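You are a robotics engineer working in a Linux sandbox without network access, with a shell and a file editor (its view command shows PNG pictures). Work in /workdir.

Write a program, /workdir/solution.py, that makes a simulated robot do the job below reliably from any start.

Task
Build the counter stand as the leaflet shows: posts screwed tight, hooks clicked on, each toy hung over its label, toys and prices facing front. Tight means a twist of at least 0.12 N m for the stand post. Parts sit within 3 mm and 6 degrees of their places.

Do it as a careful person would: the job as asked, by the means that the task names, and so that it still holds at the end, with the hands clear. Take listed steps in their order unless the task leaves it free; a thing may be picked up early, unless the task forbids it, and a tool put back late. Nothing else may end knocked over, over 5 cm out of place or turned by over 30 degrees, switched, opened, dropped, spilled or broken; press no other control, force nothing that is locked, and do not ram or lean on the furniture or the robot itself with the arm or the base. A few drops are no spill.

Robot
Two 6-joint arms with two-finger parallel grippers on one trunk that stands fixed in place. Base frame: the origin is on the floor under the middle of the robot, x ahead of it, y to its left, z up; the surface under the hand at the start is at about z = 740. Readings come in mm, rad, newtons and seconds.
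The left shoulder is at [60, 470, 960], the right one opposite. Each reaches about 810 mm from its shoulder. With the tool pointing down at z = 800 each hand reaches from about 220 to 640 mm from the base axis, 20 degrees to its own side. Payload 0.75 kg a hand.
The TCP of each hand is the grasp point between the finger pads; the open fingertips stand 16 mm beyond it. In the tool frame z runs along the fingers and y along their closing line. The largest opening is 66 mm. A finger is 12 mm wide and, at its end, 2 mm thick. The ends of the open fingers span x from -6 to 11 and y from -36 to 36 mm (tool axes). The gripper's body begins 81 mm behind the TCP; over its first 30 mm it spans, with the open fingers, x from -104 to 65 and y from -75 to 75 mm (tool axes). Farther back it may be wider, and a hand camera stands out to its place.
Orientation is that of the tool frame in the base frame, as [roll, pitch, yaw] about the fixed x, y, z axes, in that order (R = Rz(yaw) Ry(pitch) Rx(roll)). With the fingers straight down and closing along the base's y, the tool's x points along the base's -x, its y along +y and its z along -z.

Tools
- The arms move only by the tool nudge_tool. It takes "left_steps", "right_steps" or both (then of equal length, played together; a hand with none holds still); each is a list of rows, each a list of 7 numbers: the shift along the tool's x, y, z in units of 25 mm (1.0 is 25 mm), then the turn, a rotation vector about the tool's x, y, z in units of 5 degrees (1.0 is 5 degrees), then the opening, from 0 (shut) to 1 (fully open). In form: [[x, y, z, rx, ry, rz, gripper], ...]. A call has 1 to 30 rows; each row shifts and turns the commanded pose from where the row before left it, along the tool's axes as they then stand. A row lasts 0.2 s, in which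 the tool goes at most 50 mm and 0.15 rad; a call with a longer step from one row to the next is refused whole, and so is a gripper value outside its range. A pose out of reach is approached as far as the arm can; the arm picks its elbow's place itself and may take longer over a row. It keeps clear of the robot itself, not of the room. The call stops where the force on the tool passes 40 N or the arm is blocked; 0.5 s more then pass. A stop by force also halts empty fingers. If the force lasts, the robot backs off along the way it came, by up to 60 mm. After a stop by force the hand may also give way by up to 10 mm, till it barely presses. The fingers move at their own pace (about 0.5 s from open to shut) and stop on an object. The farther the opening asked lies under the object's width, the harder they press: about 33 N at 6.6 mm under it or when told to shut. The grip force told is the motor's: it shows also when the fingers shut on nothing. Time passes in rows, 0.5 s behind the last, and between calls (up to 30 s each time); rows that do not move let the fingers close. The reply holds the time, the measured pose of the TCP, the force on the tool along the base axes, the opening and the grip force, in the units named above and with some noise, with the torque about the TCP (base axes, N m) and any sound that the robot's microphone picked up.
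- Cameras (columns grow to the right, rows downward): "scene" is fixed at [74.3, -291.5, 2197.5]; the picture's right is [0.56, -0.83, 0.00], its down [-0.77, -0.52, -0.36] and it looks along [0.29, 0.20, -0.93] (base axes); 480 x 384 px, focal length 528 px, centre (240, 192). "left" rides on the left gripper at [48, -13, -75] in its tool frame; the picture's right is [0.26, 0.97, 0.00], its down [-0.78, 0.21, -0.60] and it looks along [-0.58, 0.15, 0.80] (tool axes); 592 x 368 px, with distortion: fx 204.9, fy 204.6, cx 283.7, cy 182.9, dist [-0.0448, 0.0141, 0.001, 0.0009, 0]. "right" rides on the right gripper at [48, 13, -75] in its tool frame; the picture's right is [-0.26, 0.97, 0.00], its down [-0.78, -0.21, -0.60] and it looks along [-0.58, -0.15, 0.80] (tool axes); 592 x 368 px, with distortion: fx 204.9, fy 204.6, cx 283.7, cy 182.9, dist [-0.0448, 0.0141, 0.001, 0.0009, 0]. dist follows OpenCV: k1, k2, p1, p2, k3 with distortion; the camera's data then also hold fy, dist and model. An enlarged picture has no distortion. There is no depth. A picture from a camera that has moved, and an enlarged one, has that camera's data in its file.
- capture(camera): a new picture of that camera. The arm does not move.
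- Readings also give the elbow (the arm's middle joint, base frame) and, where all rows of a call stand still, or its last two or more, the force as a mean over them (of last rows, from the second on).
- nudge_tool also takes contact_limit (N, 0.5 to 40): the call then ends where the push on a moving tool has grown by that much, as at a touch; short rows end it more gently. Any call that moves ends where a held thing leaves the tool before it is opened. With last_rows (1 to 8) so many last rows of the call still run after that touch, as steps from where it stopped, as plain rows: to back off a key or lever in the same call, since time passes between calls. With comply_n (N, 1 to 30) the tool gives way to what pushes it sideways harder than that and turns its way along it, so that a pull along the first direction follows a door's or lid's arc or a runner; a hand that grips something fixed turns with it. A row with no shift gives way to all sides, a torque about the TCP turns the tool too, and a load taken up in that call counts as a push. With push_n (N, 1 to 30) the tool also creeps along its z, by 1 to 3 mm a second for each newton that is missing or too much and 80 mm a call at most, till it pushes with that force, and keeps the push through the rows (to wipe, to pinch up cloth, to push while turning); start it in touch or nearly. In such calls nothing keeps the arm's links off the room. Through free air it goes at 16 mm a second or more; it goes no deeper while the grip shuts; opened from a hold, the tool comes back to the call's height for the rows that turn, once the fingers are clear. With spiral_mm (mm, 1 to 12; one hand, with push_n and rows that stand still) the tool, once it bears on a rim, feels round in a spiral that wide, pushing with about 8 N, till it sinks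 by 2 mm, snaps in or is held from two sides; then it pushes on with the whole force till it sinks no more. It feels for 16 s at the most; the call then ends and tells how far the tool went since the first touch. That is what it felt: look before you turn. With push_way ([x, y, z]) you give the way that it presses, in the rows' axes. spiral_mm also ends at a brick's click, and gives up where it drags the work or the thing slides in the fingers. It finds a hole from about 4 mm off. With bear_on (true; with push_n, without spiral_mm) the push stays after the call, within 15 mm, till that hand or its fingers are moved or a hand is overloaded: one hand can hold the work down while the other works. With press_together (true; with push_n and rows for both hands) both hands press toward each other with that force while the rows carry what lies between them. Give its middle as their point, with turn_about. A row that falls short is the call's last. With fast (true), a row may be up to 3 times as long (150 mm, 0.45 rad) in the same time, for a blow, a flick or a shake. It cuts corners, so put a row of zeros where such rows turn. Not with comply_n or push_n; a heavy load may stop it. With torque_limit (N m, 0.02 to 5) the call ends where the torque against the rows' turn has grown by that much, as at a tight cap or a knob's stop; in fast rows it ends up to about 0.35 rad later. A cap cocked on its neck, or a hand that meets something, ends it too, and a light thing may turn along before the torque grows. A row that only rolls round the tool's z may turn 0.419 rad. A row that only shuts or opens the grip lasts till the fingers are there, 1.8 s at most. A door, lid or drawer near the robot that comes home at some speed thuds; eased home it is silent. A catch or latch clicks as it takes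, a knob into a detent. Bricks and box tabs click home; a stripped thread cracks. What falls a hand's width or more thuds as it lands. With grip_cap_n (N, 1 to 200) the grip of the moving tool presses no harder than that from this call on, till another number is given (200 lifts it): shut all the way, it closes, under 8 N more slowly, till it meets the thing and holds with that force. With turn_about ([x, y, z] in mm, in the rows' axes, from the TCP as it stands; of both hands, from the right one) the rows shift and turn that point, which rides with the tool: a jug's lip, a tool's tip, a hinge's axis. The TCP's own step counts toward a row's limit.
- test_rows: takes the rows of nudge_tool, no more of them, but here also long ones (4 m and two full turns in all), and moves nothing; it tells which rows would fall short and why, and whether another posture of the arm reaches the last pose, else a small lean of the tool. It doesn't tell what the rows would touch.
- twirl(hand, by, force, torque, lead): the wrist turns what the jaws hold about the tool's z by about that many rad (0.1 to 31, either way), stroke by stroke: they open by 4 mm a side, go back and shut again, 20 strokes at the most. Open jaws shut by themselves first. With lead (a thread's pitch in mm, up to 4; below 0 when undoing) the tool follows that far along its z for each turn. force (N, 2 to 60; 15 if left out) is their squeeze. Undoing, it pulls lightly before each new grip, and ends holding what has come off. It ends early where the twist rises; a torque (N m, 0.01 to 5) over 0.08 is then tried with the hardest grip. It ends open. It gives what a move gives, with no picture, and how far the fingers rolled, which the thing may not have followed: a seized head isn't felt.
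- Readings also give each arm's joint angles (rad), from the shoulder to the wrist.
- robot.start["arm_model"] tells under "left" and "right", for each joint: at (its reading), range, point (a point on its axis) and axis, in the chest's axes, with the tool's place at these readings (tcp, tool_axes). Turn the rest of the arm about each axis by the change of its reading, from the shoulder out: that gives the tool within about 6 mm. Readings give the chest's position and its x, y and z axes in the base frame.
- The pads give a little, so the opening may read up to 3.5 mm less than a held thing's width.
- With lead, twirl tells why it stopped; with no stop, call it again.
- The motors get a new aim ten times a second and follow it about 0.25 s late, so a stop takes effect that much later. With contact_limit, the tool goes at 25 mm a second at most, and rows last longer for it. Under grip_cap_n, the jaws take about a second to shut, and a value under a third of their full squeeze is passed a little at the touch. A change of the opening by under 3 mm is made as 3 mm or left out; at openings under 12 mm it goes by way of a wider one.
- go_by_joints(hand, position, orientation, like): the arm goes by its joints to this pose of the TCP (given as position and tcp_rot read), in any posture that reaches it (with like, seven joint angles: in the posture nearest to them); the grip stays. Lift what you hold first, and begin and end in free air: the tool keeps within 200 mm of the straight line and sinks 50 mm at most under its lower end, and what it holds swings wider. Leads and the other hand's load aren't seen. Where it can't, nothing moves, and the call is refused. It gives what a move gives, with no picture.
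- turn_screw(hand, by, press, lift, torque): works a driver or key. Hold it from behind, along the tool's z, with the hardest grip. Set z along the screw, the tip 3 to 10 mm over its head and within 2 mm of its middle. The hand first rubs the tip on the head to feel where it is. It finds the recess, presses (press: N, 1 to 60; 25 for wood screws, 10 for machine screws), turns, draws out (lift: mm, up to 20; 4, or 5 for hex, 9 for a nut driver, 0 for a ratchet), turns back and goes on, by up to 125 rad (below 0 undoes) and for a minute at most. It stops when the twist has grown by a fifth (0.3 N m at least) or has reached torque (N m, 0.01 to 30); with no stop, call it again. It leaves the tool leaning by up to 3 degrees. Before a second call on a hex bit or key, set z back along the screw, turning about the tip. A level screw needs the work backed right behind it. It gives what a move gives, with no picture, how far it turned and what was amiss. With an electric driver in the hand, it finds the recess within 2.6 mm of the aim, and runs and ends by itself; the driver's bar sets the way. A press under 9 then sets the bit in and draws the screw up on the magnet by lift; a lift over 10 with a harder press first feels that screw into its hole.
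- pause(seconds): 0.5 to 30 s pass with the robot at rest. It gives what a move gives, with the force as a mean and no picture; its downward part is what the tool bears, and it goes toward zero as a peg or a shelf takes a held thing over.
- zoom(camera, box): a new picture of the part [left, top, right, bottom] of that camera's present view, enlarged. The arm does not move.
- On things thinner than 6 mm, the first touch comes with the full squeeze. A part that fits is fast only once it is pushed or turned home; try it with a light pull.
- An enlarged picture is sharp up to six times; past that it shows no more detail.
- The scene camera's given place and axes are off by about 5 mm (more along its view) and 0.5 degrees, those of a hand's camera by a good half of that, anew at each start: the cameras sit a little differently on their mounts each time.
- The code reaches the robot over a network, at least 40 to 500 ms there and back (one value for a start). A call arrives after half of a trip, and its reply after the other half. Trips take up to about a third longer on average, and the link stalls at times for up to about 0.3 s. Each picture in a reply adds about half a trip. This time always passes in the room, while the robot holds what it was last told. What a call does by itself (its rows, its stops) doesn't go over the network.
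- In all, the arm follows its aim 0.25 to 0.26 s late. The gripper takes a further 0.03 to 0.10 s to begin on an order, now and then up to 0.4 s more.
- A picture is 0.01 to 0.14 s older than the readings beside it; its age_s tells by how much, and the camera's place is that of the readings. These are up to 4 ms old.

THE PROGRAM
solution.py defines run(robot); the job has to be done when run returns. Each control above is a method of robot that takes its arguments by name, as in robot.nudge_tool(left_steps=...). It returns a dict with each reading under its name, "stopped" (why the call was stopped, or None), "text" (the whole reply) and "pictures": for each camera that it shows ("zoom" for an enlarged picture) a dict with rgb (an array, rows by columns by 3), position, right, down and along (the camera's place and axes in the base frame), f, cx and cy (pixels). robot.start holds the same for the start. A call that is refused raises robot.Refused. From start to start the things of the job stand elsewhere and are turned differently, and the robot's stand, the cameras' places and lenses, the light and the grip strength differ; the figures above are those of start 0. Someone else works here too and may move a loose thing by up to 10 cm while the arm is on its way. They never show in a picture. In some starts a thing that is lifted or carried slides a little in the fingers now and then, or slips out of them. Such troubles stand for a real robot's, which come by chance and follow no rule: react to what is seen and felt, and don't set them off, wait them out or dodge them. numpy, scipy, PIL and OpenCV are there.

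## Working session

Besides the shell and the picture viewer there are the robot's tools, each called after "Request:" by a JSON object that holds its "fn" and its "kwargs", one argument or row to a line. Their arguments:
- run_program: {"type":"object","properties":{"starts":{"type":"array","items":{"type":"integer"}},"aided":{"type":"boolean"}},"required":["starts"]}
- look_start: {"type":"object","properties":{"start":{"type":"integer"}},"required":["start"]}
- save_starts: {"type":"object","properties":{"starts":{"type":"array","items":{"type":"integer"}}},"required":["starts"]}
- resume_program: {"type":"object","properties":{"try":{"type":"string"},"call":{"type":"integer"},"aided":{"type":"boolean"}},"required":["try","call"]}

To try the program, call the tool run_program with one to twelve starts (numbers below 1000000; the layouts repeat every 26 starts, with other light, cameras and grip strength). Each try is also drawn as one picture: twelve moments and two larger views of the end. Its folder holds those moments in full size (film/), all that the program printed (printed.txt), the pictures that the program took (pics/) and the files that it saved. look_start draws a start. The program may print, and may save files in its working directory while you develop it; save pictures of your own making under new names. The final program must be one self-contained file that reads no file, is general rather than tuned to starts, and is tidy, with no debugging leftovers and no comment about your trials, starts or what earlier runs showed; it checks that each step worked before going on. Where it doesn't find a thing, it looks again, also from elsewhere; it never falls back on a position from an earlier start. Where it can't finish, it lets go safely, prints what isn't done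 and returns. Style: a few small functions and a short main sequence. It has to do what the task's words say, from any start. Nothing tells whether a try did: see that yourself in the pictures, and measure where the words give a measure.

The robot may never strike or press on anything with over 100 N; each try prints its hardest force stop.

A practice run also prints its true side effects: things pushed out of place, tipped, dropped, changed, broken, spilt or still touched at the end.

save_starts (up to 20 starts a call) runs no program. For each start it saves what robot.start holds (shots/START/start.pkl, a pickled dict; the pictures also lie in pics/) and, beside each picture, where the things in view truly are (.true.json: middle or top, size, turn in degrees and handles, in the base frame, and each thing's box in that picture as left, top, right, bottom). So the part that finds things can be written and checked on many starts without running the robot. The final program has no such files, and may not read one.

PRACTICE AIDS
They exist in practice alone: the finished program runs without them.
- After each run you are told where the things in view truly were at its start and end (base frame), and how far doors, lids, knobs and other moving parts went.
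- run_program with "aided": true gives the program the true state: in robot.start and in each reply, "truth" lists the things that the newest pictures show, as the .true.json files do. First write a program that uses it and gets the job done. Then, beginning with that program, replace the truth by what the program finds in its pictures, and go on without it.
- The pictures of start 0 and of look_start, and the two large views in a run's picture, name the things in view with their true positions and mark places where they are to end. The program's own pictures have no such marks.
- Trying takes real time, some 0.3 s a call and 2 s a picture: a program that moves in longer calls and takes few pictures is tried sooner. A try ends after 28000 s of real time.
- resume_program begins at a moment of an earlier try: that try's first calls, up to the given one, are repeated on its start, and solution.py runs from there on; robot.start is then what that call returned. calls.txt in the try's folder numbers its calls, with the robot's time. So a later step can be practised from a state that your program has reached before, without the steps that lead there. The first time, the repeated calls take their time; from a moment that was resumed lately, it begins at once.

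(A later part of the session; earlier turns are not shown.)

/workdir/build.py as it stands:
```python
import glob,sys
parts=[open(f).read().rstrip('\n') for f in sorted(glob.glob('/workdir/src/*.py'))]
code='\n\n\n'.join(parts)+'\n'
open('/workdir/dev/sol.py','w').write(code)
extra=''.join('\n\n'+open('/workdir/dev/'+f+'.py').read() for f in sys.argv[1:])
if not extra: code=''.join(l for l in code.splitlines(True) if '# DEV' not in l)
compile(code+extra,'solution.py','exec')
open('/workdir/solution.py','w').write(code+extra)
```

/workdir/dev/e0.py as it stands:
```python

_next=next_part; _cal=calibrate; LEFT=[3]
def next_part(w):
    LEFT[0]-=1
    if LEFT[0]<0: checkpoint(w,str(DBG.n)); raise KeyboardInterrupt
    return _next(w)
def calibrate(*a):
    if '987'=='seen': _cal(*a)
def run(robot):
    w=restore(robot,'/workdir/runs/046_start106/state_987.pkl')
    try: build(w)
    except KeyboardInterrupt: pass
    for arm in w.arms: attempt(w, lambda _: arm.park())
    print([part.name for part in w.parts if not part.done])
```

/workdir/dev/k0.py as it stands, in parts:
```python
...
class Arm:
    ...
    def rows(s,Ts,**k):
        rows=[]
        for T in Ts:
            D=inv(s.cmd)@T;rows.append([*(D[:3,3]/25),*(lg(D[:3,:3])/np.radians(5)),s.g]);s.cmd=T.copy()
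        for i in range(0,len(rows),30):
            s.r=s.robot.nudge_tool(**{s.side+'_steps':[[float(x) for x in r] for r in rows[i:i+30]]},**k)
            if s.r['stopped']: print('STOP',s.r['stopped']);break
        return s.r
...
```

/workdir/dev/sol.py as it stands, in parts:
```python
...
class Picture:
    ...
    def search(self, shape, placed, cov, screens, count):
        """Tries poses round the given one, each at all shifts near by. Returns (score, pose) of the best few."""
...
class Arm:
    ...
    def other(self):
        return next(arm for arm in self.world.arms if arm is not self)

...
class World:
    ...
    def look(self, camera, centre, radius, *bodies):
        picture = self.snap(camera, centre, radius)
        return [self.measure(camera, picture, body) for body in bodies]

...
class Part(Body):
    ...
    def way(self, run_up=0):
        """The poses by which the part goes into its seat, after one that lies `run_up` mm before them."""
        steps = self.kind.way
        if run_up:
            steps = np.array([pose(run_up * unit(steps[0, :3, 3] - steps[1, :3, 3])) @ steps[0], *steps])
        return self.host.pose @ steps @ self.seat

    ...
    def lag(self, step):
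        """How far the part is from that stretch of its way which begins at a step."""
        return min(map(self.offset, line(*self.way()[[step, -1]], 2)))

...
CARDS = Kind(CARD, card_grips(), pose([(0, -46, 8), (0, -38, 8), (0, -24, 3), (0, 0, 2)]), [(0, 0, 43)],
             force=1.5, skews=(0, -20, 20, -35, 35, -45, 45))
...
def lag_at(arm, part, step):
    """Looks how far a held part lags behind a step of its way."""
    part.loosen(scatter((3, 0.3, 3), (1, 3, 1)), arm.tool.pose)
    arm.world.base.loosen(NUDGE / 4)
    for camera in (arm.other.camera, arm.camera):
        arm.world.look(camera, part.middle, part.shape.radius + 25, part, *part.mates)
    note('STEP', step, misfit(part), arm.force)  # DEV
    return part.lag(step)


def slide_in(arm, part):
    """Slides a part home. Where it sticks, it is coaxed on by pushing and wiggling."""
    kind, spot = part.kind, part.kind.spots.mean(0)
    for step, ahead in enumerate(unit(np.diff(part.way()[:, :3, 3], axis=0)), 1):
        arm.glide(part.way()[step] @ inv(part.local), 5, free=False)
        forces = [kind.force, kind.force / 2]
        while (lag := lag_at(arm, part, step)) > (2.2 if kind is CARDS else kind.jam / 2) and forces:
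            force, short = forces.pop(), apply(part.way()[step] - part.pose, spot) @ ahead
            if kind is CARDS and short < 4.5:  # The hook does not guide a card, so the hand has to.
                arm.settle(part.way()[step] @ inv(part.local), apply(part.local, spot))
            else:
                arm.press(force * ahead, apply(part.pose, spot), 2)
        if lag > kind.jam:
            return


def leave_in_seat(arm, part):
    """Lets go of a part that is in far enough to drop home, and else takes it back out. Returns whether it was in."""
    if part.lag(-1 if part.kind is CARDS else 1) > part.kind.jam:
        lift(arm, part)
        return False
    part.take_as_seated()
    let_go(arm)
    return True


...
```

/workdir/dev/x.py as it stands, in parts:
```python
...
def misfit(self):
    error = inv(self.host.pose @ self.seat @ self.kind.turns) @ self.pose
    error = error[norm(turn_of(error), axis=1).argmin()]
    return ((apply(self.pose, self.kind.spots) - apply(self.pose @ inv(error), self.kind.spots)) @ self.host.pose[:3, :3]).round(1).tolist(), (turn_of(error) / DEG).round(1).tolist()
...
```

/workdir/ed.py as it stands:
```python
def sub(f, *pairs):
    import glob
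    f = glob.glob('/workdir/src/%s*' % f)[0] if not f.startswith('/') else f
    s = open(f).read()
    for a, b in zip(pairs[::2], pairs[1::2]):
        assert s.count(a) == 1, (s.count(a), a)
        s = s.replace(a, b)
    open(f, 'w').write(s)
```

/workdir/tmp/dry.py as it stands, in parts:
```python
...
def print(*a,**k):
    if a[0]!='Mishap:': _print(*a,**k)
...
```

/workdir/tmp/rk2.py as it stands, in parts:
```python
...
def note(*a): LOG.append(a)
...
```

```bash
cd /workdir; cat rs.py; for s in 146 150 154; do echo == $s; ./lg 055_start$s 'MISHAP' 200; done; cat src/85_fast* src/87_tow*
```

```text
# usage: rs.py RUN_startS TAG [stop_after_n_installs] -> builds a solution.py that resumes from that checkpoint
import sys,os,glob
d=glob.glob('/workdir/runs/'+sys.argv[1])[0]; tag=sys.argv[2]; n=int(sys.argv[3]) if len(sys.argv)>3 else 999
open('/workdir/dev/e0.py','w').write(f'''
_next=next_part; _cal=calibrate; LEFT=[{n}]
def next_part(w):
    LEFT[0]-=1
    if LEFT[0]<0: checkpoint(w,str(DBG.n)); raise KeyboardInterrupt
    return _next(w)
def calibrate(*a):
    if {tag!r}=='seen': _cal(*a)
def run(robot):
    w=restore(robot,'{d}/state_{tag}.pkl')
    try: build(w)
    except KeyboardInterrupt: pass
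    for arm in w.arms: attempt(w, lambda _: arm.park())
    print([part.name for part in w.parts if not part.done])
''')
os.system('python /workdir/build.py dbg x e0')
== 146
706 MISHAP the hook does not click on [0.0, 66.0]
778 MISHAP the hook is not where it was [0.0, 16.5]
1011 MISHAP the right arm cannot follow a straight line here [66.0, 0.3]
== 150
398 MISHAP the post is not where it was [33.0, 66.0]
1369 MISHAP no hand gets at the base [33.0, 24.1]
1375 MISHAP no hand gets at the base [33.0, 24.1]
1408 MISHAP stopped in row 10 (left hand): the held thing left the tool; the commanded pose is now the measured one [0.0, 24.1]
== 154
594 MISHAP the hook does not sit in its seat [65.8, 65.6]
765 MISHAP the hook does not sit in its seat [66.0, 16.5]
# ------------------------------------------------------------------------------------------- screwing and clicking

THREAD = 3 * 2 * np.pi
BIT = 6 * DEG
SHAFT, FOOT = 20, 28
OPENINGS, NARROWEST = {SHAFT: 33, FOOT: 37}, {SHAFT: 18.2, FOOT: 24.6}


def longest_swing(arm, post, width):
    """Tool poses, given from the base, of the longest clockwise swing round a post where it is so wide."""
    orbit = post.seat @ pose(turn=-np.arange(120)[:, None, None] * BIT * Z) @ POSTS.grips[0, POSTS.widths == width]
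    tools, obstacles = post.host.pose @ orbit, arm.world.obstacles(post)
    fine = arm.effort([tools[:-1], tools[1:], tools[1:] @ BACK], obstacles, OPENINGS[width], 1.5) < np.inf
    runs = np.array(list(itertools.accumulate(fine, lambda run, good: (run + 1) * good, initial=0 * fine[0])))
    end, grip = np.unravel_index(runs.argmax(), runs.shape)
    return orbit[end + 1 - runs.max():end + 1, grip][:36]


def reach_round(world, post, width):
    """Brings the hand that can swing the farthest round a post. Returns its arm and the swing."""
    arm, swing = max(((arm, longest_swing(arm, post, width)) for arm in world.arms), key=lambda pair: len(pair[1]))
    note('SWING', width, len(swing), arm.side, swing[:1, 2, 3].round(), round(turn_of(post.pose)[2] / DEG))  # DEV
    if len(swing) < 3:
        raise NoWay("no hand has room to turn the post")
    arm.other.park()
    reach_for(arm, world.base, swing[0], OPENINGS[width])
    return arm, swing


def stroke(arm, post, swing, width):
    """Grips a post, turns it through a swing and goes back. Returns the width, twist and squeeze at the far end."""
    base = post.host
    arm.settle(base.pose @ swing[0], within=1.8)
    arm.grip(0)
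    arm.follow(np.vstack([arm.goal, arm.solve(base.pose @ swing[1:])]), 25, free=False)
    felt = arm.width, arm.moment[2], arm.squeeze
    note('FELT', round(post.turned / DEG), *felt)  # DEV
    arm.grip(OPENINGS[width])
    base.loosen(4 * NUDGE, post.pose)
    arm.world.glimpse(base)
    arm.follow(np.vstack([arm.joints, arm.solve(base.pose @ swing[-2::-1])]), free=False)
    return felt


def tighten(arm, post, swing, width):
    """Makes short strokes till the fingers are felt to slip on the post. Returns how hard they squeezed."""
    middle, felt = max(len(swing) // 2 - 2, 0), np.zeros((0, 3))
    arm.follow(np.vstack([arm.joints, arm.solve(post.host.pose @ swing[:middle + 1])]), free=False)
    for _ in range(20):
        felt = np.vstack([felt, stroke(arm, post, swing[middle:middle + 4], width)])
        felt = felt[felt[:, 0] > NARROWEST[width]]
        if len(felt) >= 7 and felt[-5:, 1].mean() > 0.07:
            break
    arm.glide(arm.tool.pose @ BACK, free=False)
    if len(felt) < 7:
        raise Mishap("the fingers lose the post")
    return felt[:, 2].mean()


def screw_tight(world, post):
    """Screws a post down by its shaft. Weak fingers slip there too soon, so they finish at its wider foot."""
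    arm, swing = reach_round(world, post, SHAFT)
    for _ in range(int((THREAD - post.turned) / BIT / (len(swing) - 1)) + 4):
        if post.turned < THREAD and stroke(arm, post, swing, SHAFT)[0] > 0.6 * SHAFT:
            post.turned += (len(swing) - 1) * BIT
    if tighten(arm, post, swing, SHAFT) < 27:
        try:
            arm, swing = reach_round(world, post, FOOT)
            tighten(arm, post, swing, FOOT)
        except NoWay:
            print("No hand gets at the foot of a post, so it may not be quite tight.")
    if post.turned < THREAD or not looks_seated(world, post, 2.6):
        post.turned = min(post.turned, THREAD / 3)
        raise Mishap("the post is not down on the base")


def click_on(world, hook):
    """Pushes a hook's clip straight down with the shut fingertips, till it is heard to snap."""
    leans = pose(turn=box(*2 * [np.arange(-45, 46, 15) * DEG], [0]))[:, None]
    ways = np.vstack(pose(3 * Z) @ leans @ facing(0 * Z, -Z, compass(4)) @ pose((-3.5, 0, -15.5)))
    tools = hook.pose @ ways
    costs = np.array([arm.effort(drop_way(40, 7)[:, None] @ tools, world.obstacles(), 0)
                      for arm in world.arms]) + 8 * tools[:, 2, 2]
    if costs.min() == np.inf:
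        raise NoWay("no hand gets at the hook's clip")
    side, way = np.unravel_index(costs.argmin(), costs.shape)
    arm, way = world.arms[side], ways[way]
    arm.other.park()
    arm.grip(0)
    arm.travel(arm.solve(pose(40 * Z) @ hook.pose @ way))
    for force in (17, 22, 27):
        arm.settle(pose(10 * Z) @ hook.pose @ way, within=2)
        world.look(arm.camera, hook.pose[:3, 3], 70, hook.host, hook)
        arm.settle(pose(6 * Z) @ hook.pose @ way)
        arm.glide(pose(-2 * Z) @ hook.pose @ way, 5, free=False)
        arm.press(-force * Z, hook.pose[:3, 3], 0.7)
        note('PUSH', force, arm.force, 'snap' in world.heard)  # DEV
        arm.glide(pose(40 * Z) @ hook.pose @ way, free=False)
        if "snap" in world.heard:
            return
    raise Mishap("the hook does not click on")


# ----------------------------------------------------------------------------------- making room, moving the base

def pull_of(stud, shift):
    """How the base, which rubs on the table, moves when it is pulled a little way by a stud."""
    turn = np.cross(stud, shift) / (stud @ stud + 170 ** 2)
    return screw(np.r_[shift - np.cross(turn, stud), turn])


HANDLES = box(STUDS, [42], [0])
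PULLS = np.array([pull_of(stud, 25 * way) for way in compass(16) for stud in HANDLES])
RIM = Shape([box(both(192), both(68), (0, 4))]).balls(14) + [0, 0, 4, 0]
WRISTS_AT_HEADER = box(both(174), [42], [411])


def reach_to(bases, points):
    """How far points of the base are from the nearer shoulder."""
    return norm(apply(bases, points)[..., None, :] - SHOULDERS, axis=-1).min(-1)


def bad_for_posts(bases):
    """How far, in mm, poses of the base are from facing the robot with both studs in easy reach."""
    turn = np.arctan2(bases[..., 1, 1], bases[..., 0, 1])
    x, y = bases[..., 0, 3], bases[..., 1, 3]
    excess = [170 * abs(turn) - 35, 460 - x, abs(y) - 190, reach_to(bases, HANDLES).max(-1) - 700]
    return norm(np.maximum(excess, 0), axis=0)


def bad_for_header(bases):
    return 3 * np.maximum(reach_to(bases, WRISTS_AT_HEADER).min(-1) - 565, 0)


def awkwardness(bases):
    return np.hypot(bad_for_posts(bases), bad_for_header(bases))


def set_aside(world, part, reserved=()):
    note('ASIDE', part.name, part.middle)  # DEV
    arm = fetch(world, part)
    try:
        put_down(arm, reserved)
    except NoWay:
        put_down(hand_over(arm, part, part.kind.resting_costs()), reserved)
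    locate(world, part)


def withdraw(world):
    """Empties the hands and takes them away from the table."""
    for arm in world.arms:
        if arm.held:
            put_down(arm)
        arm.park()


def clear_away(world, part, reserved=()):
    if not any(attempt(world, set_aside, part, reserved) for _ in range(2)):
        attempt(world, withdraw)


def is_at_risk(world, part, base):
    """Whether the stand on that base would bar a part off, or the taking of its neighbour push it off the table."""
    earlier = [other for other in world.parts if other.step <= part.step and other is not part]
    around = world.obstacles(world.base, *earlier)
    now, later = (pick_costs(world, part, around + stand)[0] for stand in ([], world.stand_to_be(base, part)))
    choice_now, choice_later = ((costs < now.min() + 4).sum() for costs in (now, later))
    teeters = world.cards_touching(part) and clearance(np.r_[part.middle, 0][None], world.brinks) < 0
    return teeters or choice_later < min(5, choice_now / 3)


def make_room(world, bases):
    """Sets aside the parts that the base would meet in these poses, and those that are at risk where they are."""
    swept, stand = [(BASE, base) for base in bases[1:]], world.stand_to_be(bases[-1])[1:]
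    for part in sorted(world.loose_parts, key=lambda part: (is_buried(world, part), -part.middle[2])):
        balls = moved(part.pose, part.kind.balls)
        if clearance(balls, swept) < 3 or clearance(balls, stand) < 15 or is_at_risk(world, part, bases[-1]):
            clear_away(world, part, swept + stand)


def pull_costs(before, after, plans, barred):
    """The cost of each plan's last pull: more after a change of stud, and far more out of reach or where barred."""
    reach = reach_to(np.array([before, after]), HANDLES).max(0)
    for place in barred:
        reach[norm(apply(before, HANDLES) - place, axis=2) < 40] = np.inf
    reach = reach[np.arange(len(plans)), plans[:, -1] % 2]
    return 5 * (np.diff(plans[:, -2:]).sum(1) % 2) + np.interp(reach, (690, 750, 751), (1, 5, 999))


def plan_tow(world, barred):
    """A row of PULLS that takes the base to a handier place, past the racks and through few loose parts."""
    fixtures, cheapest = world.obstacles(world.base, *world.parts)[1:], np.full(128 ** 3, np.inf)
    bases, costs, plans, met = world.base.pose[None], np.zeros(1), np.zeros((1, 0), "i1"), np.zeros(1, int)
    best, tight = (awkwardness(bases)[0] - 15, []), min(clearance(moved(bases[0], RIM), fixtures) - 1, 0)
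    while True:
        old, pull = np.divmod(np.arange(len(bases) * len(PULLS)), len(PULLS))
        before, bases, plans = bases[old], bases[old] @ PULLS[pull], np.c_[plans[old], pull.astype("i1")]
        costs = costs[old] + pull_costs(before, bases, plans, barred)
        cells = np.c_[bases[:, :2, 3] / 11, np.arctan2(bases[:, 0, 0], bases[:, 1, 0]) / 0.06].round().astype(int)
        cells, order = cells % 128 @ 128 ** np.arange(3), np.argsort(costs)
        kept = order[np.unique(cells[order], return_index=True)[1]]
        kept = kept[costs[kept] < np.minimum(cheapest[cells[kept]] - 10, best[0])]
        kept = kept[np.argsort(costs[kept] + awkwardness(bases[kept]) / 5)[:1000]]
        if not len(kept):
            return best[1]
        cheapest[cells[kept]], bases, plans, met = costs[kept], bases[kept], plans[kept], met[old[kept]]
        gaps = clearance(rims := moved(bases, RIM), fixtures)
        costs = costs[kept] + 10 * np.exp(-gaps.clip(0) / 5) + 999 * (gaps < tight)
        for k, part in enumerate(world.loose_parts):
            newly_met = (clearance(rims, [(part.shape, part.pose)], 6.0) < 5) & (~met >> k)
            costs, met = costs + (5 + part.shape.radius / 40) * newly_met, met | newly_met << k
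        totals = costs + awkwardness(bases) + 10 * np.exp(-gaps.clip(0) / 15)
        best = min(best, (totals.min(), plans[totals.argmin()].tolist()))


def towed(base, pulls):
    return np.array(list(itertools.accumulate(PULLS[pulls], np.matmul, initial=base.pose)))


def drag(arm, tools, ways, twist):
    """Takes the held end of the base along, pulling harder where the other end has to slide and while it lags."""
    joints, goal, push = arm.solve(pose(5 * Z) @ tools), pose(5 * Z) @ tools[-1], 0
    leads = (levers(arm.poses(joints), tools[:, :3, 3])[0] @ (4 * (Z + ways))[..., None])[..., 0] / STIFFNESS
    arm.follow(np.vstack([arm.goal, joints + leads]), 10, free=False)
    for _ in range(2):
        if norm((goal - arm.tool.pose)[:2, 3]) > 12:
            push, goal = push + 0.8 * (arm.solve(goal) - arm.joints), goal @ twist
            arm.follow([arm.goal, arm.solve(goal) + leads[-1]], free=False, push=push)
    arm.glide(pose((tools[0, 2, 3] - arm.tool.pose[2, 3]) * Z) @ arm.tool.pose @ twist @ twist, 5, free=False)


def tow(world, pulls):
    """Takes the base by a stud, or by the post on it, and makes the first few of some pulls."""
    base, post = world.base, world.parts[pulls[0] % 2]
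    bases = towed(base, list(itertools.takewhile(lambda pull: pull % 2 == pulls[0] % 2, pulls[:7])))
    height, width, tilts = (50, 20, (20, 35, 50)) if post.done else (8, 8, (30, 36, 40, 45, 60, 75, 90))
    grips = np.vstack([POST.turns @ grip for grip, _, _ in pinches(height * Z, Y, X, tilts, width, 0, width / 2 + 1)])
    # The hand keeps turning a little more clockwise than the base, so that it cannot undo a post.
    twist = -2 * DEG * post.done * Z
    tools = (bases @ post.seat @ pose(turn=np.arange(len(bases))[:, None] * twist))[:, None] @ grips
    finish, opening = inv(grips) @ pose(turn=7 * twist) @ grips, opening_for(width + 4)
    first_steps = [tools[0] @ BACK, tools[0], tools[0] @ finish, tools[0] @ finish @ BACK]
    costs = np.array([[arm.effort(first_steps, world.obstacles(base, post), opening, 4),
                       *(arm.effort([a, b, b @ finish, b @ finish @ BACK], world.obstacles(*world.stand), opening, 4)
                         for a, b in itertools.pairwise(tools))] for arm in world.arms])
    costs = np.maximum.accumulate(costs, 1)[:, 1:] - np.arange(len(bases) - 1)[:, None] + 2 * tools[0, :, 2, 2]
    note('TOW', pulls[:7], len(pulls), costs.min().round(1), base.pose[:2, 3], round(turn_of(base.pose)[2] / DEG))  # DEV
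    if costs.min() == np.inf:
        raise NoWay("no hand gets at the base")
    side, last, grip = np.unravel_index(costs.argmin(), costs.shape)
    arm, tools = world.arms[side], inv(base.pose) @ tools[:last + 2, grip]
    slides = np.diff(bases[:last + 2, :3, 3], axis=0, prepend=bases[:1, :3, 3]) @ bases[last // 2, :3, 0]
    arm.other.park()
    reach_for(arm, base, tools[0], opening)
    arm.grip(0)
    start = arm.tool.pose[:3, 3]
    if arm.width > width - 3.5:
        drag(arm, base.pose @ tools, np.outer(np.tanh(slides / 8), bases[last // 2, :3, 0]),
             inv(grips[grip]) @ pose(turn=2.5 * twist) @ grips[grip])
        base.relabel(inv(bases[0]) @ bases[last + 1])
        base.relabel(pull_of(HANDLES[pulls[0] % 2], (inv(base.pose) @ arm.tool.pose - tools[0])[:3, 3] * [1, 1, 0]))
        base.loosen(scatter((2, 2, 0), (0, 0, 3)), base.pose @ post.seat)
    shift = norm(arm.tool.pose[:3, 3] - start)
    let_go(arm, width)
    note('TOWED', last + 1, round(shift), bases[last + 1, :2, 3], round(turn_of(bases[last + 1])[2] / DEG), base.pose[:2, 3], round(turn_of(base.pose)[2] / DEG))  # DEV
    locate(world, base)
    if shift < 8:
        raise Mishap("the base does not come along")


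def place_base(world):
    """Tows the base to a handier place, as far as there is room."""
    barred = []
    for _ in range(20):
        if not world.base.known or not (pulls := plan_tow(world, barred)):
            return
        make_room(world, towed(world.base, pulls))
        if not any(attempt(world, tow, pulls) for _ in range(2) if world.base.known):
            barred.append(apply(world.base.pose, HANDLES[pulls[0] % 2]))
```

```bash
cd /workdir; for a in "146 640 800" "154 540 800"; do set -- $a; echo == $1; ./lg 055_start$1 'MISHAP|INSTALL|SITS|PICK|GRIP|HANDOVER|STEP|PUSH|TEXT|CONFIRM' 150 $2 $3; done; echo == 150;  ./lg 055_start150 'MISHAP|INSTALL|SITS|PICK|GRIP|HANDOVER|TOW|TEXT|CONFIRM' 150 1350 1500
```

```text
== 146
649 GRIP hook 2.7 1.5 32.9
674 STEP 1 ([[-1.8, -0.3, 1.1]], [0.6, 2.8, -0.5]) [0.1 -0.3 -1.2]
678 SITS hook ([[-0.7, -0.2, 0.9]], [0.6, 1.6, -0.3])
689 PUSH 17 [-5.1 4 1] False
697 PUSH 22 [0.8 -0.8 1.4] False
705 PUSH 27 [-5.6 5.5 -0.8] False
706 MISHAP the hook does not click on [0.0, 66.0]
713 INSTALL hook 4 1
716 SITS hook ([[0.6, 0.9, 1.2]], [1.8, -1.0, -0.3])
723 TEXT ['heard: snap']
723 PUSH 17 [0.4 -0.7 1.9] True
724 INSTALL hook 5 0
724 PICK hook 1 2 0 102 7.9 212 [3.65 -33.43 20.6] [-0.29 0.64 -0.71]
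736 GRIP hook 3.0 2.7 33.2
754 STEP 1 ([[0.1, 0.6, 1.6]], [0.9, -1.8, -0.4]) [-2.7 -3 0.6]
758 SITS hook ([[-0.0, 0.3, 1.5]], [1.5, -0.7, 0.2])
769 TEXT ['heard: snap']
769 PUSH 17 [-2.1 1.2 1.1] True
770 INSTALL hook 6 0
770 PICK hook 1 0 0 101 3.0 249 [2.96 -36.54 18.94] [-0.36 0.34 -0.87]
778 MISHAP the hook is not where it was [0.0, 16.5]
785 INSTALL hook 6 1
== 154
541 GRIP hook 3.0 2.4 33.3
542 HANDOVER hook 8.3 [19 19 19 19 19 20 20 21 21 21 27 28.] [-9.35 -55.96 15.67] [0.87 0.34 -0.36]
554 GRIP hook 3.0 2.4 33.2
575 STEP 1 ([[4.1, 1.5, 9.9]], [3.8, -1.3, 5.7]) [-5.7 2.3 5.5]
578 STEP 1 ([[4.0, 0.0, 4.5]], [3.0, -0.7, 5.9]) [-3.9 1 3.4]
581 STEP 1 ([[4.0, 0.6, 4.3]], [3.1, -1.1, 5.8]) [-3.7 1.2 4.2]
592 SITS hook ([[0.5, 0.3, 14.5]], [12.5, -9.7, 7.1])
594 SITS hook ([[0.2, -0.5, 15.2]], [12.8, -10.3, 7.0])
594 MISHAP the hook does not sit in its seat [65.8, 65.6]
599 INSTALL hook 3 1
599 PICK hook 0 0 0 79 2.1 467 [0 -26.5 21.3] [0 0 -1.]
609 GRIP hook 3.0 2.4 32.7
628 STEP 1 ([[-1.1, 0.6, 2.0]], [0.6, 1.8, -0.4]) [-2.7 2 -1.7]
632 SITS hook ([[-0.6, 0.5, 1.0]], [1.9, 0.9, -0.3])
641 TEXT ['heard: snap']
641 PUSH 17 [-0.4 -0.2 3.9] True
642 INSTALL hook 4 0
642 PICK hook 1 0 0 202 11.8 119 [9.9 -81.3 26.95] [-0.71 0 -0.71]
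653 GRIP hook 2.7 1.3 33.2
654 HANDOVER hook 6.9 [17 17 19 21 23 23 23 23 23 23 23 23.] [-2.96 -23.46 18.94] [0.36 -0.34 -0.87]
668 GRIP hook 3.0 2.4 33.0
690 STEP 1 ([[-0.2, 0.1, 2.9]], [-0.1, 1.0, -0.3]) [-2.5 1.6 -0.6]
694 SITS hook ([[-0.4, 0.5, 1.2]], [1.7, 0.1, 0.1])
704 TEXT ['heard: snap']
704 PUSH 17 [-4.3 2.3 1.2] True
705 INSTALL hook 5 0
705 PICK hook 1 0 0 116 4.0 174 [7.16 -29.96 18.96] [-0.66 0.34 -0.66]
718 GRIP hook 3.0 2.4 33.5
735 STEP 1 ([[-2.1, 1.8, 21.6]], [7.0, -2.6, -6.0]) [-1.3 -0.3 7.3]
738 STEP 1 ([[-1.0, -8.1, -4.5]], [5.3, -4.7, -4.9]) [-1.6 2.3 -1.7]
741 STEP 1 ([[-0.1, -9.1, -12.9]], [4.8, -5.3, -5.0]) [-3.7 0 -2.3]
754 STEP 1 ([[-0.8, 1.3, 0.7]], [0.3, 0.1, 0.2]) [0.6 0.4 -0.5]
756 TEXT ['heard: thud']
765 MISHAP the hook does not sit in its seat [66.0, 16.5]
770 INSTALL hook 5 1
795 CONFIRM hook True [461.78 69.85 762]
795 PICK hook 1 0 0 172 10.3 18 [-16.61 0 -13.22] [0.94 0 0.34]
== 150
1368 TOWED 3 70 [540.43 46.64] -77 [541.72 50.78] -78
1369 TOW [21] 1 inf [536.28 48.27] -79
1369 MISHAP no hand gets at the base [33.0, 24.1]
1375 TOW [21] 1 inf [536.28 48.36] -79
1375 MISHAP no hand gets at the base [33.0, 24.1]
1379 TOW [14, 28] 2 -0.7 [536.27 48.32] -79
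1395 TOWED 2 11 [532.36 51.81] -78 [533.08 55.91] -78
1396 INSTALL header 15 0
1396 PICK header 0 0 0 42 5.4 157 [54.27 0 47.52] [-0.67 0 -0.74]
1406 GRIP header 4 3.0 33.2
1408 TEXT ['heard: thud', 'stopped in row 10 (left hand): the held thing left the tool; the commanded pose is now the measured one']
1408 MISHAP stopped in row 10 (left hand): the held thing left the tool; the commanded pose is now the measured one [0.0, 24.1]
1416 INSTALL header 15 1
1436 CONFIRM header True [396.3 -7.69 770.29]
1436 PICK header 1 0 1 29 9.6 74 [4.29 0 48.27] [-0.53 0 -0.85]
1445 GRIP header 4 3.0 32.7
1446 HANDOVER header 8.1 [19 20 21 21 22 21 22 22 28 29 29 30.] [54.27 0 47.52] [-0.67 0 -0.74]
1463 GRIP header 4 3.0 33.1
```

```bash
cd /workdir; cat > tmp/la.py <<'E'
import glob,re,collections,ast
S=collections.defaultdict(collections.Counter); rows=[]
for d in sorted(glob.glob('runs/05[25]_start*')):
    L=[re.sub(r'^\[(\d+) [^\]]*\]',r'\1',l).split() for l in open(d+'/log.txt')]
    name=None
    for i,l in enumerate(L):
        if len(l)<3: continue
        if l[1]=='INSTALL': name=l[2]; first=True
        if l[1]=='STEP':
            n=int(l[0]); fits=[m for m in L[max(i-14,0):i] if len(m)>3 and m[1]=='fit' and int(m[0])>=n-1 and m[2][2:].startswith(name[:3])]
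            ok=sum('ok' in m for m in fits); S[name][ok]+=1
            if ok==0:
                nxt=next((m for m in L[i+1:] if len(m)>2 and m[1] in('INSTALL','MISHAP')),['','end'])
                rows.append((d[5:],n,name,' '.join(l[2:9]),nxt[1]))
            if name=='hook' and first:
                v=[float(x) for x in re.findall(r'-?\d+\.\d+',' '.join(l[3:]))[:6]]; S['hookz'][int(v[2]//5)*5]+=1; first=False
for k in S: print(k,dict(S[k]))
for r in rows: print(*r)
E
python tmp/la.py
```

```text
post {2: 64, 1: 2}
bar {2: 131, 1: 1}
hook {2: 121, 1: 8, 0: 7}
hookz {0: 77, 15: 6, 10: 5, 5: 4, 20: 2}
toy {2: 398, 1: 2}
price {2: 114}
header {2: 46}
055_start154 578 hook 1 ([[4.0, 0.0, 4.5]], [3.0, -0.7, 5.9]) MISHAP
055_start154 581 hook 1 ([[4.0, 0.6, 4.3]], [3.1, -1.1, 5.8]) MISHAP
055_start154 738 hook 1 ([[-1.0, -8.1, -4.5]], [5.3, -4.7, -4.9]) MISHAP
055_start154 741 hook 1 ([[-0.1, -9.1, -12.9]], [4.8, -5.3, -5.0]) MISHAP
055_start154 754 hook 1 ([[-0.8, 1.3, 0.7]], [0.3, 0.1, 0.2]) MISHAP
055_start157 755 hook 1 ([[3.6, 2.7, 8.1]], [0.7, -1.0, -0.9]) MISHAP
055_start157 758 hook 1 ([[5.7, 0.3, 1.4]], [-0.0, -0.6, -1.0]) MISHAP
```

```bash
cd /workdir; cat > tmp/la2.py <<'E'
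import glob,re,collections,ast,numpy as np
good=[]
for d in sorted(glob.glob('runs/0[45][0-9]_start1[0-9][0-9]')):
    try: L=[re.sub(r'^\[(\d+) [^\]]*\]',r'\1',l).split() for l in open(d+'/log.txt')]
    except: continue
    name=None; first=False
    for i,l in enumerate(L):
        if len(l)<3: continue
        if l[1]=='INSTALL': name=l[2]; first=True
        if l[1]=='STEP' and name=='hook' and first:
            first=False
            v=[float(x) for x in re.findall(r'-?\d+\.\d+',' '.join(l[3:]))[:6]]
            mv=next(m for m in L[i::-1] if len(m)>2 and m[1]=='move'); s=' '.join(mv); miss=[float(x) for x in re.search(r'miss \[([^\]]*)\]',s).group(1).split()]
            if v[2]>5:
                nx=[m for m in L[i+1:i+12] if len(m)>2 and m[1]=='STEP']
                print(d[5:],l[0],v,mv[2],'miss',miss,'next',' '.join(nx[0][3:6]) if nx else '')
            else: good.append(v+miss)
g=np.array(good); print(len(g),g.mean(0).round(2),g.std(0).round(2))
E
python tmp/la2.py
```

```text
042_start107 625 [0.8, -0.8, 5.6, 1.8, 1.8, 0.2] l miss [-2.5, -3.3, 1.7] next ([[-0.2, -0.6, 2.1]],
043_start100 878 [0.6, -0.2, 14.8, 7.4, -3.2, 6.0] l miss [-3.6, -3.8, 7.2] next ([[0.4, -0.8, 15.3]],
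046_start106 719 [-1.0, 0.3, 7.1, 0.2, 0.1, -0.1] r miss [1.6, -0.2, 5.9] next ([[-0.7, 0.4, 2.6]],
046_start106 830 [0.0, -0.3, 9.7, 4.4, -2.1, -1.8] r miss [-0.4, 2.8, 4.6] next ([[-0.0, 0.4, 9.9]],
046_start111 828 [0.3, -0.0, 5.1, 0.3, -0.9, -0.3] r miss [-0.6, -0.4, 4.7] next ([[0.8, -0.2, 2.2]],
046_start113 740 [4.1, -2.6, 17.4, 2.6, -5.9, -0.5] l miss [-3.3, -2.3, 5.6] next ([[0.1, 0.6, 1.8]],
046_start118 798 [-0.6, 0.1, 10.6, 0.7, -2.0, -1.3] r miss [-1.5, 2.3, 9.7] next ([[-0.1, 0.8, 2.3]],
046_start118 843 [-0.7, 2.1, 18.2, 1.6, -1.0, -0.7] r miss [0.3, 1.6, 17.3] next ([[0.0, 0.5, 2.2]],
046_start123 777 [-3.9, 1.4, 13.7, 8.0, -1.4, 6.8] l miss [-3.8, -2.1, 4.7] next ([[-5.2, 3.8, 12.2]],
046_start126 1050 [6.7, -2.9, 8.8, 0.5, -0.6, -0.3] l miss [-4.9, -4.9, 8.3] next ([[2.9, -5.0, -4.3]],
046_start129 554 [1.4, 0.4, 15.8, 5.0, -1.0, 0.4] l miss [-2.7, -0.9, 7.1] next ([[-0.1, 0.1, 1.1]],
046_start129 603 [0.8, 0.9, 6.6, 0.7, -0.5, -0.2] r miss [-0.4, -0.3, 5.5] next ([[0.5, 1.3, 3.0]],
046_start129 661 [-1.4, -0.7, 10.4, 2.4, -0.3, -1.1] r miss [-1.3, 2.9, 6.6] next ([[0.6, 0.6, 7.8]],
046_start129 713 [-3.7, 0.3, 9.2, 4.6, -1.7, -2.2] r miss [-2.3, 5.2, 6.6] next ([[0.3, 0.6, 6.4]],
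052_start135 750 [1.1, 0.4, 16.0, 4.5, -0.0, 1.1] l miss [-3.1, -3.4, 7.8] next ([[0.2, 0.5, 1.9]],
052_start144 683 [0.9, 0.0, 12.5, 5.6, -0.4, -0.6] l miss [-2.2, -2.5, 3.7] next ([[0.6, 0.2, 12.5]],
052_start144 839 [-0.4, 0.0, 10.9, 4.8, -2.9, -3.8] r miss [-2.4, 4.3, 6.7] next ([[0.4, -0.5, 11.6]],
052_start145 793 [1.1, -0.0, 16.4, 4.2, -0.8, 1.3] l miss [-3.2, -2.9, 6.0] next ([[-0.0, 0.4, 1.9]],
052_start145 869 [0.6, 0.9, 19.1, 4.8, 0.4, 3.6] l miss [-2.6, -4.5, 8.8] next ([[-0.7, 0.4, 1.6]],
052_start145 921 [-0.8, -1.1, 14.1, 7.2, 1.8, -4.4] r miss [-2.9, 4.5, 6.6] next ([[0.1, -0.6, 13.0]],
055_start152 1048 [-0.6, -0.9, 17.3, 5.1, -0.9, 1.0] l miss [-3.0, -0.7, 6.1] next ([[-0.3, -0.5, 10.6]],
055_start153 720 [0.9, -0.3, 8.0, 2.2, -2.0, -0.1] l miss [-0.3, 0.1, 4.9] next ([[0.4, 0.5, 2.7]],
055_start153 774 [-0.1, -0.7, 9.5, 0.3, -1.5, -1.3] r miss [-1.3, 2.9, 8.8] next ([[0.3, 0.4, 2.8]],
055_start153 856 [-1.5, 0.2, 8.6, 3.7, -1.7, -1.4] r miss [-2.3, 4.1, 6.6] next ([[2.2, 0.3, 4.6]],
055_start154 575 [4.1, 1.5, 9.9, 3.8, -1.3, 5.7] l miss [-2.3, -4.0, 6.7] next ([[4.0, 0.0, 4.5]],
055_start154 735 [-2.1, 1.8, 21.6, 7.0, -2.6, -6.0] r miss [-1.3, 6.5, 17.1] next ([[-1.0, -8.1, -4.5]],
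055_start154 893 [-8.1, 0.8, 11.0, 7.6, 2.1, -2.6] r miss [-3.2, 6.7, 7.0] next ([[-6.8, 0.9, 12.3]],
055_start155 701 [0.4, -0.6, 15.6, 6.6, 0.8, -1.3] l miss [-3.4, -1.7, 3.6] next ([[-0.1, 0.5, 1.4]],
055_start157 728 [0.8, 4.6, 20.5, 5.9, -0.7, 0.7] l miss [1.8, -1.6, 10.3] next ([[1.0, 5.9, 19.7]],
055_start157 987 [-2.4, 4.6, 14.2, 6.7, -0.7, -2.8] r miss [-3.1, 5.8, 7.4] next ([[-0.8, 0.0, 11.1]],
055_start157 1051 [-0.6, 1.2, 16.4, 6.9, 1.4, -1.7] r miss [0.0, 0.8, 9.5] next ([[-0.1, 0.7, 11.0]],
117 [ 0.01  0.35  2.04  0.52 -0.39 -0.16 -0.06  0.04  1.41] [0.86 0.56 0.94 0.53 1.67 0.53 0.54 0.72 0.96]
```

```bash
cd /workdir; PYTHONPATH=. python - <<'E'
from ed import sub
sub('80', '''    """Looks how far a held part lags behind a step of its way."""''', '''    """Looks how far a held part lags behind a step of its way; NaN if it has been wrenched round in the fingers."""''',
'''    for camera in (arm.other.camera, arm.camera):
        arm.world.look(camera, part.middle, part.shape.radius + 25, part, *part.mates)
    note('STEP', step, misfit(part), arm.force)  # DEV
    return part.lag(step)
''','''    seen = [arm.world.look(camera, part.middle, part.shape.radius + 25, part, *part.mates)[0]
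            for camera in (arm.other.camera, arm.camera)]
    note('STEP', step, misfit(part), arm.force, any(seen))  # DEV
    return part.lag(step) if any(seen) else np.nan
''',
'''    """Slides a part home. Where it sticks, it is coaxed on by pushing and wiggling."""''',
'''    """Slides a part home, pushing and wiggling where it sticks. Returns whether it is still in sight."""''',
'''        if lag > kind.jam:
            return


def leave_in_seat(arm, part):''','''        if not lag < kind.jam:
            break
    return not np.isnan(lag)


def leave_in_seat(arm, part, in_sight=True):''',
'''    if part.lag(-1 if part.kind is CARDS else 1) > part.kind.jam:''','''    if not in_sight or part.lag(-1 if part.kind is CARDS else 1) > part.kind.jam:''',
'''        slide_in(arm, part)
        if leave_in_seat(arm, part):''','''        if leave_in_seat(arm, part, slide_in(arm, part)):''')
E
python rs.py 055_start157 1093 3
```

```text
(no output)
```

Request:
{"fn": "resume_program", "kwargs": {
  "try": "055_start157",
  "call": 1093
}}

```text
start 157: the program ran to its end; ended at 2523 s after 238 calls; force stops 0; side effects: ps toy1 is still touched; picture: runs/056_start157/film.png
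truly, at the start (base frame, mm): stand base middle [542.0, 37.0, 752.0], turned -80.0 degrees; hook bar middle [412.0, 102.0, 765.0], turned -91.0 degrees; yellow toy card middle [520.0, 385.0, 755.0], turned -119.0 degrees; blue toy card middle [464.0, 498.0, 758.0], turned 43.0 degrees; green toy card middle [575.0, 271.0, 751.0], turned -83.0 degrees; pink toy card middle [326.0, 353.0, 751.0], turned 88.0 degrees; price ticket holder middle [627.0, -431.0, 753.0], turned -99.0 degrees; price ticket holder middle [507.0, -310.0, 753.0], turned 109.0 degrees; price ticket holder middle [432.0, -378.0, 753.0], turned 175.0 degrees; price ticket holder middle [414.0, -224.0, 753.0], turned -153.0 degrees; header sign middle [355.0, -18.0, 770.0], turned -90.0 degrees; stand post middle [686.0, 418.0, 864.0], turned -84.0 degrees; stand post middle [694.0, 342.0, 864.0], turned -84.0 degrees; display hook middle [606.0, -216.0, 782.0], turned -90.0 degrees; display hook middle [606.0, -262.0, 782.0], turned -90.0 degrees; display hook middle [606.0, -308.0, 782.0], turned -90.0 degrees
truly, at the end (base frame, mm): stand base middle [541.0, 37.0, 752.0], turned -81.0 degrees; hook bar middle [580.0, 42.0, 917.0], turned -81.0 degrees; yellow toy card middle [49.0, 226.0, 1066.0], turned 90.0 degrees; blue toy card middle [464.0, 498.0, 758.0], turned 43.0 degrees; green toy card middle [537.0, 607.0, 751.0], turned -120.0 degrees; pink toy card middle [326.0, 353.0, 751.0], turned 88.0 degrees; price ticket holder middle [627.0, -431.0, 753.0], turned -99.0 degrees; price ticket holder middle [507.0, -310.0, 753.0], turned 109.0 degrees; price ticket holder middle [432.0, -378.0, 753.0], turned 175.0 degrees; price ticket holder middle [414.0, -224.0, 753.0], turned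 -153.0 degrees; header sign middle [355.0, -18.0, 770.0], turned -90.0 degrees; stand post middle [608.0, -127.0, 862.0], turned 146.0 degrees; stand post middle [557.0, 213.0, 862.0], turned -78.0 degrees; display hook middle [513.0, 162.0, 918.0], turned -82.0 degrees; display hook middle [526.0, 77.0, 918.0], turned -81.0 degrees; display hook middle [539.0, -7.0, 918.0], turned -81.0 degrees
['toy card', 'toy card', 'toy card', 'toy card', 'price holder', 'price holder', 'price holder', 'price holder', 'header']
```

```bash
cd /workdir; ./lg 056_start157 'MISHAP|INSTALL|SITS|PICK|GRIP|HANDOVER|STEP|PUSH|TEXT|CONFIRM' 150
```

```text
1093 INSTALL hook 3 2
1118 CONFIRM hook False [498.62 137.28 765.9]
1122 CONFIRM hook True [556.36 183.74 797.61]
1122 PICK hook 0 0 0 168 16.5 1 [7.14 -62.54 8.84] [-0.87 0.34 0.36]
1131 GRIP hook 3.0 2.3 32.7
1133 HANDOVER hook 10.2 [21 21 21 21 21 21 21 21 21 21 22 23.] [0 9.98 -7.72] [0 -0.87 0.5]
1148 GRIP hook 24.0 23.4 32.9
1150 HANDOVER hook 5.2 [17 16 16 17 17 17 17 17 17 17 17 17.] [0 -36.54 19.53] [0 0.34 -0.94]
1165 GRIP hook 3.0 2.3 33.0
1186 STEP 1 ([[3.6, 0.1, 13.4]], [7.6, 0.5, 0.7]) [-0.4 -0.1 -1.2] True
1189 STEP 1 ([[1.9, -2.6, 8.3]], [5.6, 0.4, 2.7]) [-2.6 1.6 -1.2] True
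1192 STEP 1 ([[0.7, -4.7, 10.1]], [6.9, 0.5, -0.0]) [-0.5 0 -2.5] True
1201 HANDOVER hook 10.2 [21 21 21 21 21 21 22 24 23 24 23 24.] [0 9.98 -7.72] [0 -0.87 0.5]
1217 GRIP hook 24.0 23.4 32.9
1219 HANDOVER hook 5.2 [17 17 16 16 17 17 17 17 18 17 18 17.] [0 -36.54 19.53] [0 0.34 -0.94]
1233 GRIP hook 3.0 2.3 33.0
1256 STEP 1 ([[0.7, -0.4, 1.4]], [0.5, 1.2, 0.1]) [0.3 0.3 0.8] True
1260 SITS hook ([[0.4, 0.2, 1.6]], [2.2, 0.7, -0.5])
1271 PUSH 17 [0.6 0.1 0.1] False
1278 TEXT ['heard: snap']
1278 PUSH 22 [-1.9 1.3 0.5] True
1279 INSTALL toy card 8 0
1279 PICK toy card 0 3 0 70 12.8 36 [22.5 0 55.5] [0 0 -1.]
1287 GRIP toy card 1.6 8.2 32.4
1288 HANDOVER toy card 9.4 [21 21 21 20 21 21 20 20 20 21 20 21.] [-23.9 0 -58.24] [-0.26 0 0.97]
1302 GRIP toy card 1.6 0.0 32.8
1304 HANDOVER toy card 4.4 [15 15 15 15 15 16 15 15 16 16 16 15.] [-35.11 0 48.22] [0.87 0 -0.5]
1318 GRIP toy card 1.6 0.4 33.0
```

```bash
cd /workdir; head -c 900 runs/055_start157/calls.txt; echo; ls runs/055_start157/pics | wc -l; ls runs/055_start157/pics | tail -3; rm -rf tmp/src_057; cp -r src tmp/src_057; python build.py; python -m py_compile solution.py; wc solution.py; grep -nE "DEV|note\(|checkpoint|DBG|open\(|pickle|trial" solution.py; awk 'length>120' solution.py | wc -l; sed -n 1,40p solution.py; df -h /workdir | tail -1; uptime
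```

```text
1 2.2 s nudge_tool
2 4.7 s nudge_tool
3 5.5 s go_by_joints
4 10.1 s nudge_tool
5 10.8 s go_by_joints
6 15.4 s nudge_tool
7 15.5 s zoom
8 15.6 s zoom
9 15.7 s zoom
10 15.8 s zoom
11 15.9 s zoom
12 16.1 s zoom
13 16.2 s zoom
14 16.3 s zoom
15 16.4 s zoom
16 16.5 s zoom
17 16.6 s zoom
18 16.7 s zoom
19 16.9 s zoom
20 16.9 s zoom
21 17.1 s zoom
22 23.9 s nudge_tool
23 24.0 s zoom
24 30.1 s nudge_tool
25 30.2 s zoom
26 32.8 s nudge_tool
27 32.8 s zoom
28 36.2 s nudge_tool
29 36.2 s zoom
30 40.1 s nudge_tool
31 40.1 s zoom
32 40.3 s zoom
33 44.8 s nudge_tool
34 50.4 s nudge_tool
35 50.4 s zoom
36 53.2 s nudge_tool
37 53.2 s zoom
38 56.5 s nudge_tool
39 56.6 s zoom
40 56.7 s zoom
41 61.6 s nudge_tool
42 61.7 s zoom
43 61.9 s zoom
44 62.0 s zoom
45 62.1 s zoom
46 62.2 s zoom
47 62.3 s zoom
48 62.4 s zoom
49 62.5 s zoom
50 62.6 s zoom
51 62.7 s zoom
52 62.8 s zoom
53 63.0 s zoom
54 63.1 s zoom
55
1614
997_zoom.png
998_zoom.json
998_zoom.png
  2329  15001 120531 solution.py
485:        results = [self.slide(windows, scale, trial, (points, self.directions(trial, points, ways))) for trial in tried]
0
"""Builds the counter toy stand of the leaflet with two soft arms.

All places (the arms' links, the cameras, the parts) are frames of one Kalman filter, which is fed by fitting the
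parts' known outlines to enlarged pictures. Each part is found, picked, handed over if need be, set into its place
and looked at again. Lengths are in mm and angles in rad; a part's front is its -y and its top its +z.
"""
import contextlib
import functools
import itertools
from dataclasses import dataclass

import cv2
import numpy as np
from numpy.lib.stride_tricks import sliding_window_view
from numpy.linalg import inv, norm
from scipy.optimize import linear_sum_assignment
from scipy.spatial import ConvexHull
from scipy.spatial.transform import Rotation

DEG = np.pi / 180
X, Y, Z = np.eye(3)
TABLE = 740.0
RANDOM = np.random.default_rng(0)


class Mishap(Exception):
    """A step did not go as it should."""


class NoWay(Mishap):
    """A move cannot be planned, so nothing has moved."""


# ------------------------------------------------------------------------------------------------------- geometry

def unit(vector):
    vector = np.asarray(vector, float)
    return vector / (norm(vector, axis=-1, keepdims=True) + 1e-12)


/dev/vda        252G   40G   42G  49% /
 02:15:55 up 18:14,  0 users,  load average: 0.49, 0.26, 0.18
```

```bash
cd /workdir; sed -i 's/scale, trial, (points, self.directions(trial, points, ways))) for trial in tried/scale, guess, (points, self.directions(guess, points, ways))) for guess in tried/' src/40_vision.py; rm -rf tmp/src_057; cp -r src tmp/src_057; python build.py; python -c "import solution"; cp solution.py tmp/solution_057.py; sed -n 474,490p solution.py
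```

```text
        """Tries poses round the given one, each at all shifts near by. Returns (score, pose) of the best few."""
        points, ways = self.outline(shape, placed, screens, 100)
        if len(points) < 15:
            return []
        flow = self.flow(placed, points)
        warp = flow - flow.mean(0)
        wander = 2 * np.sqrt(np.linalg.eigvalsh(flow.mean(0) @ cov @ flow.mean(0).T)[-1]) + 3
        scale = int(np.clip(max(np.sqrt((warp @ cov * warp).sum() / len(warp)) / 3, wander / 16) + 0.5, 1, 6))
        windows = windows_on(self.edges(scale), min(int(wander / scale) + 1, 24))
        draws = RANDOM.multivariate_normal(np.zeros(6), cov, count, check_valid="ignore")
        tried = placed @ screw(draws * np.linspace(0, 2, count)[:, None] ** 0.5)
        results = [self.slide(windows, scale, guess, (points, self.directions(guess, points, ways))) for guess in tried]
        return self.distinct(results, points, 2 * scale)

    def distinct(self, results, points, apart):
        """The best three of some (score, pose) whose points lie so many pixels apart."""
        results = sorted(results, key=lambda result: -result[0])
```

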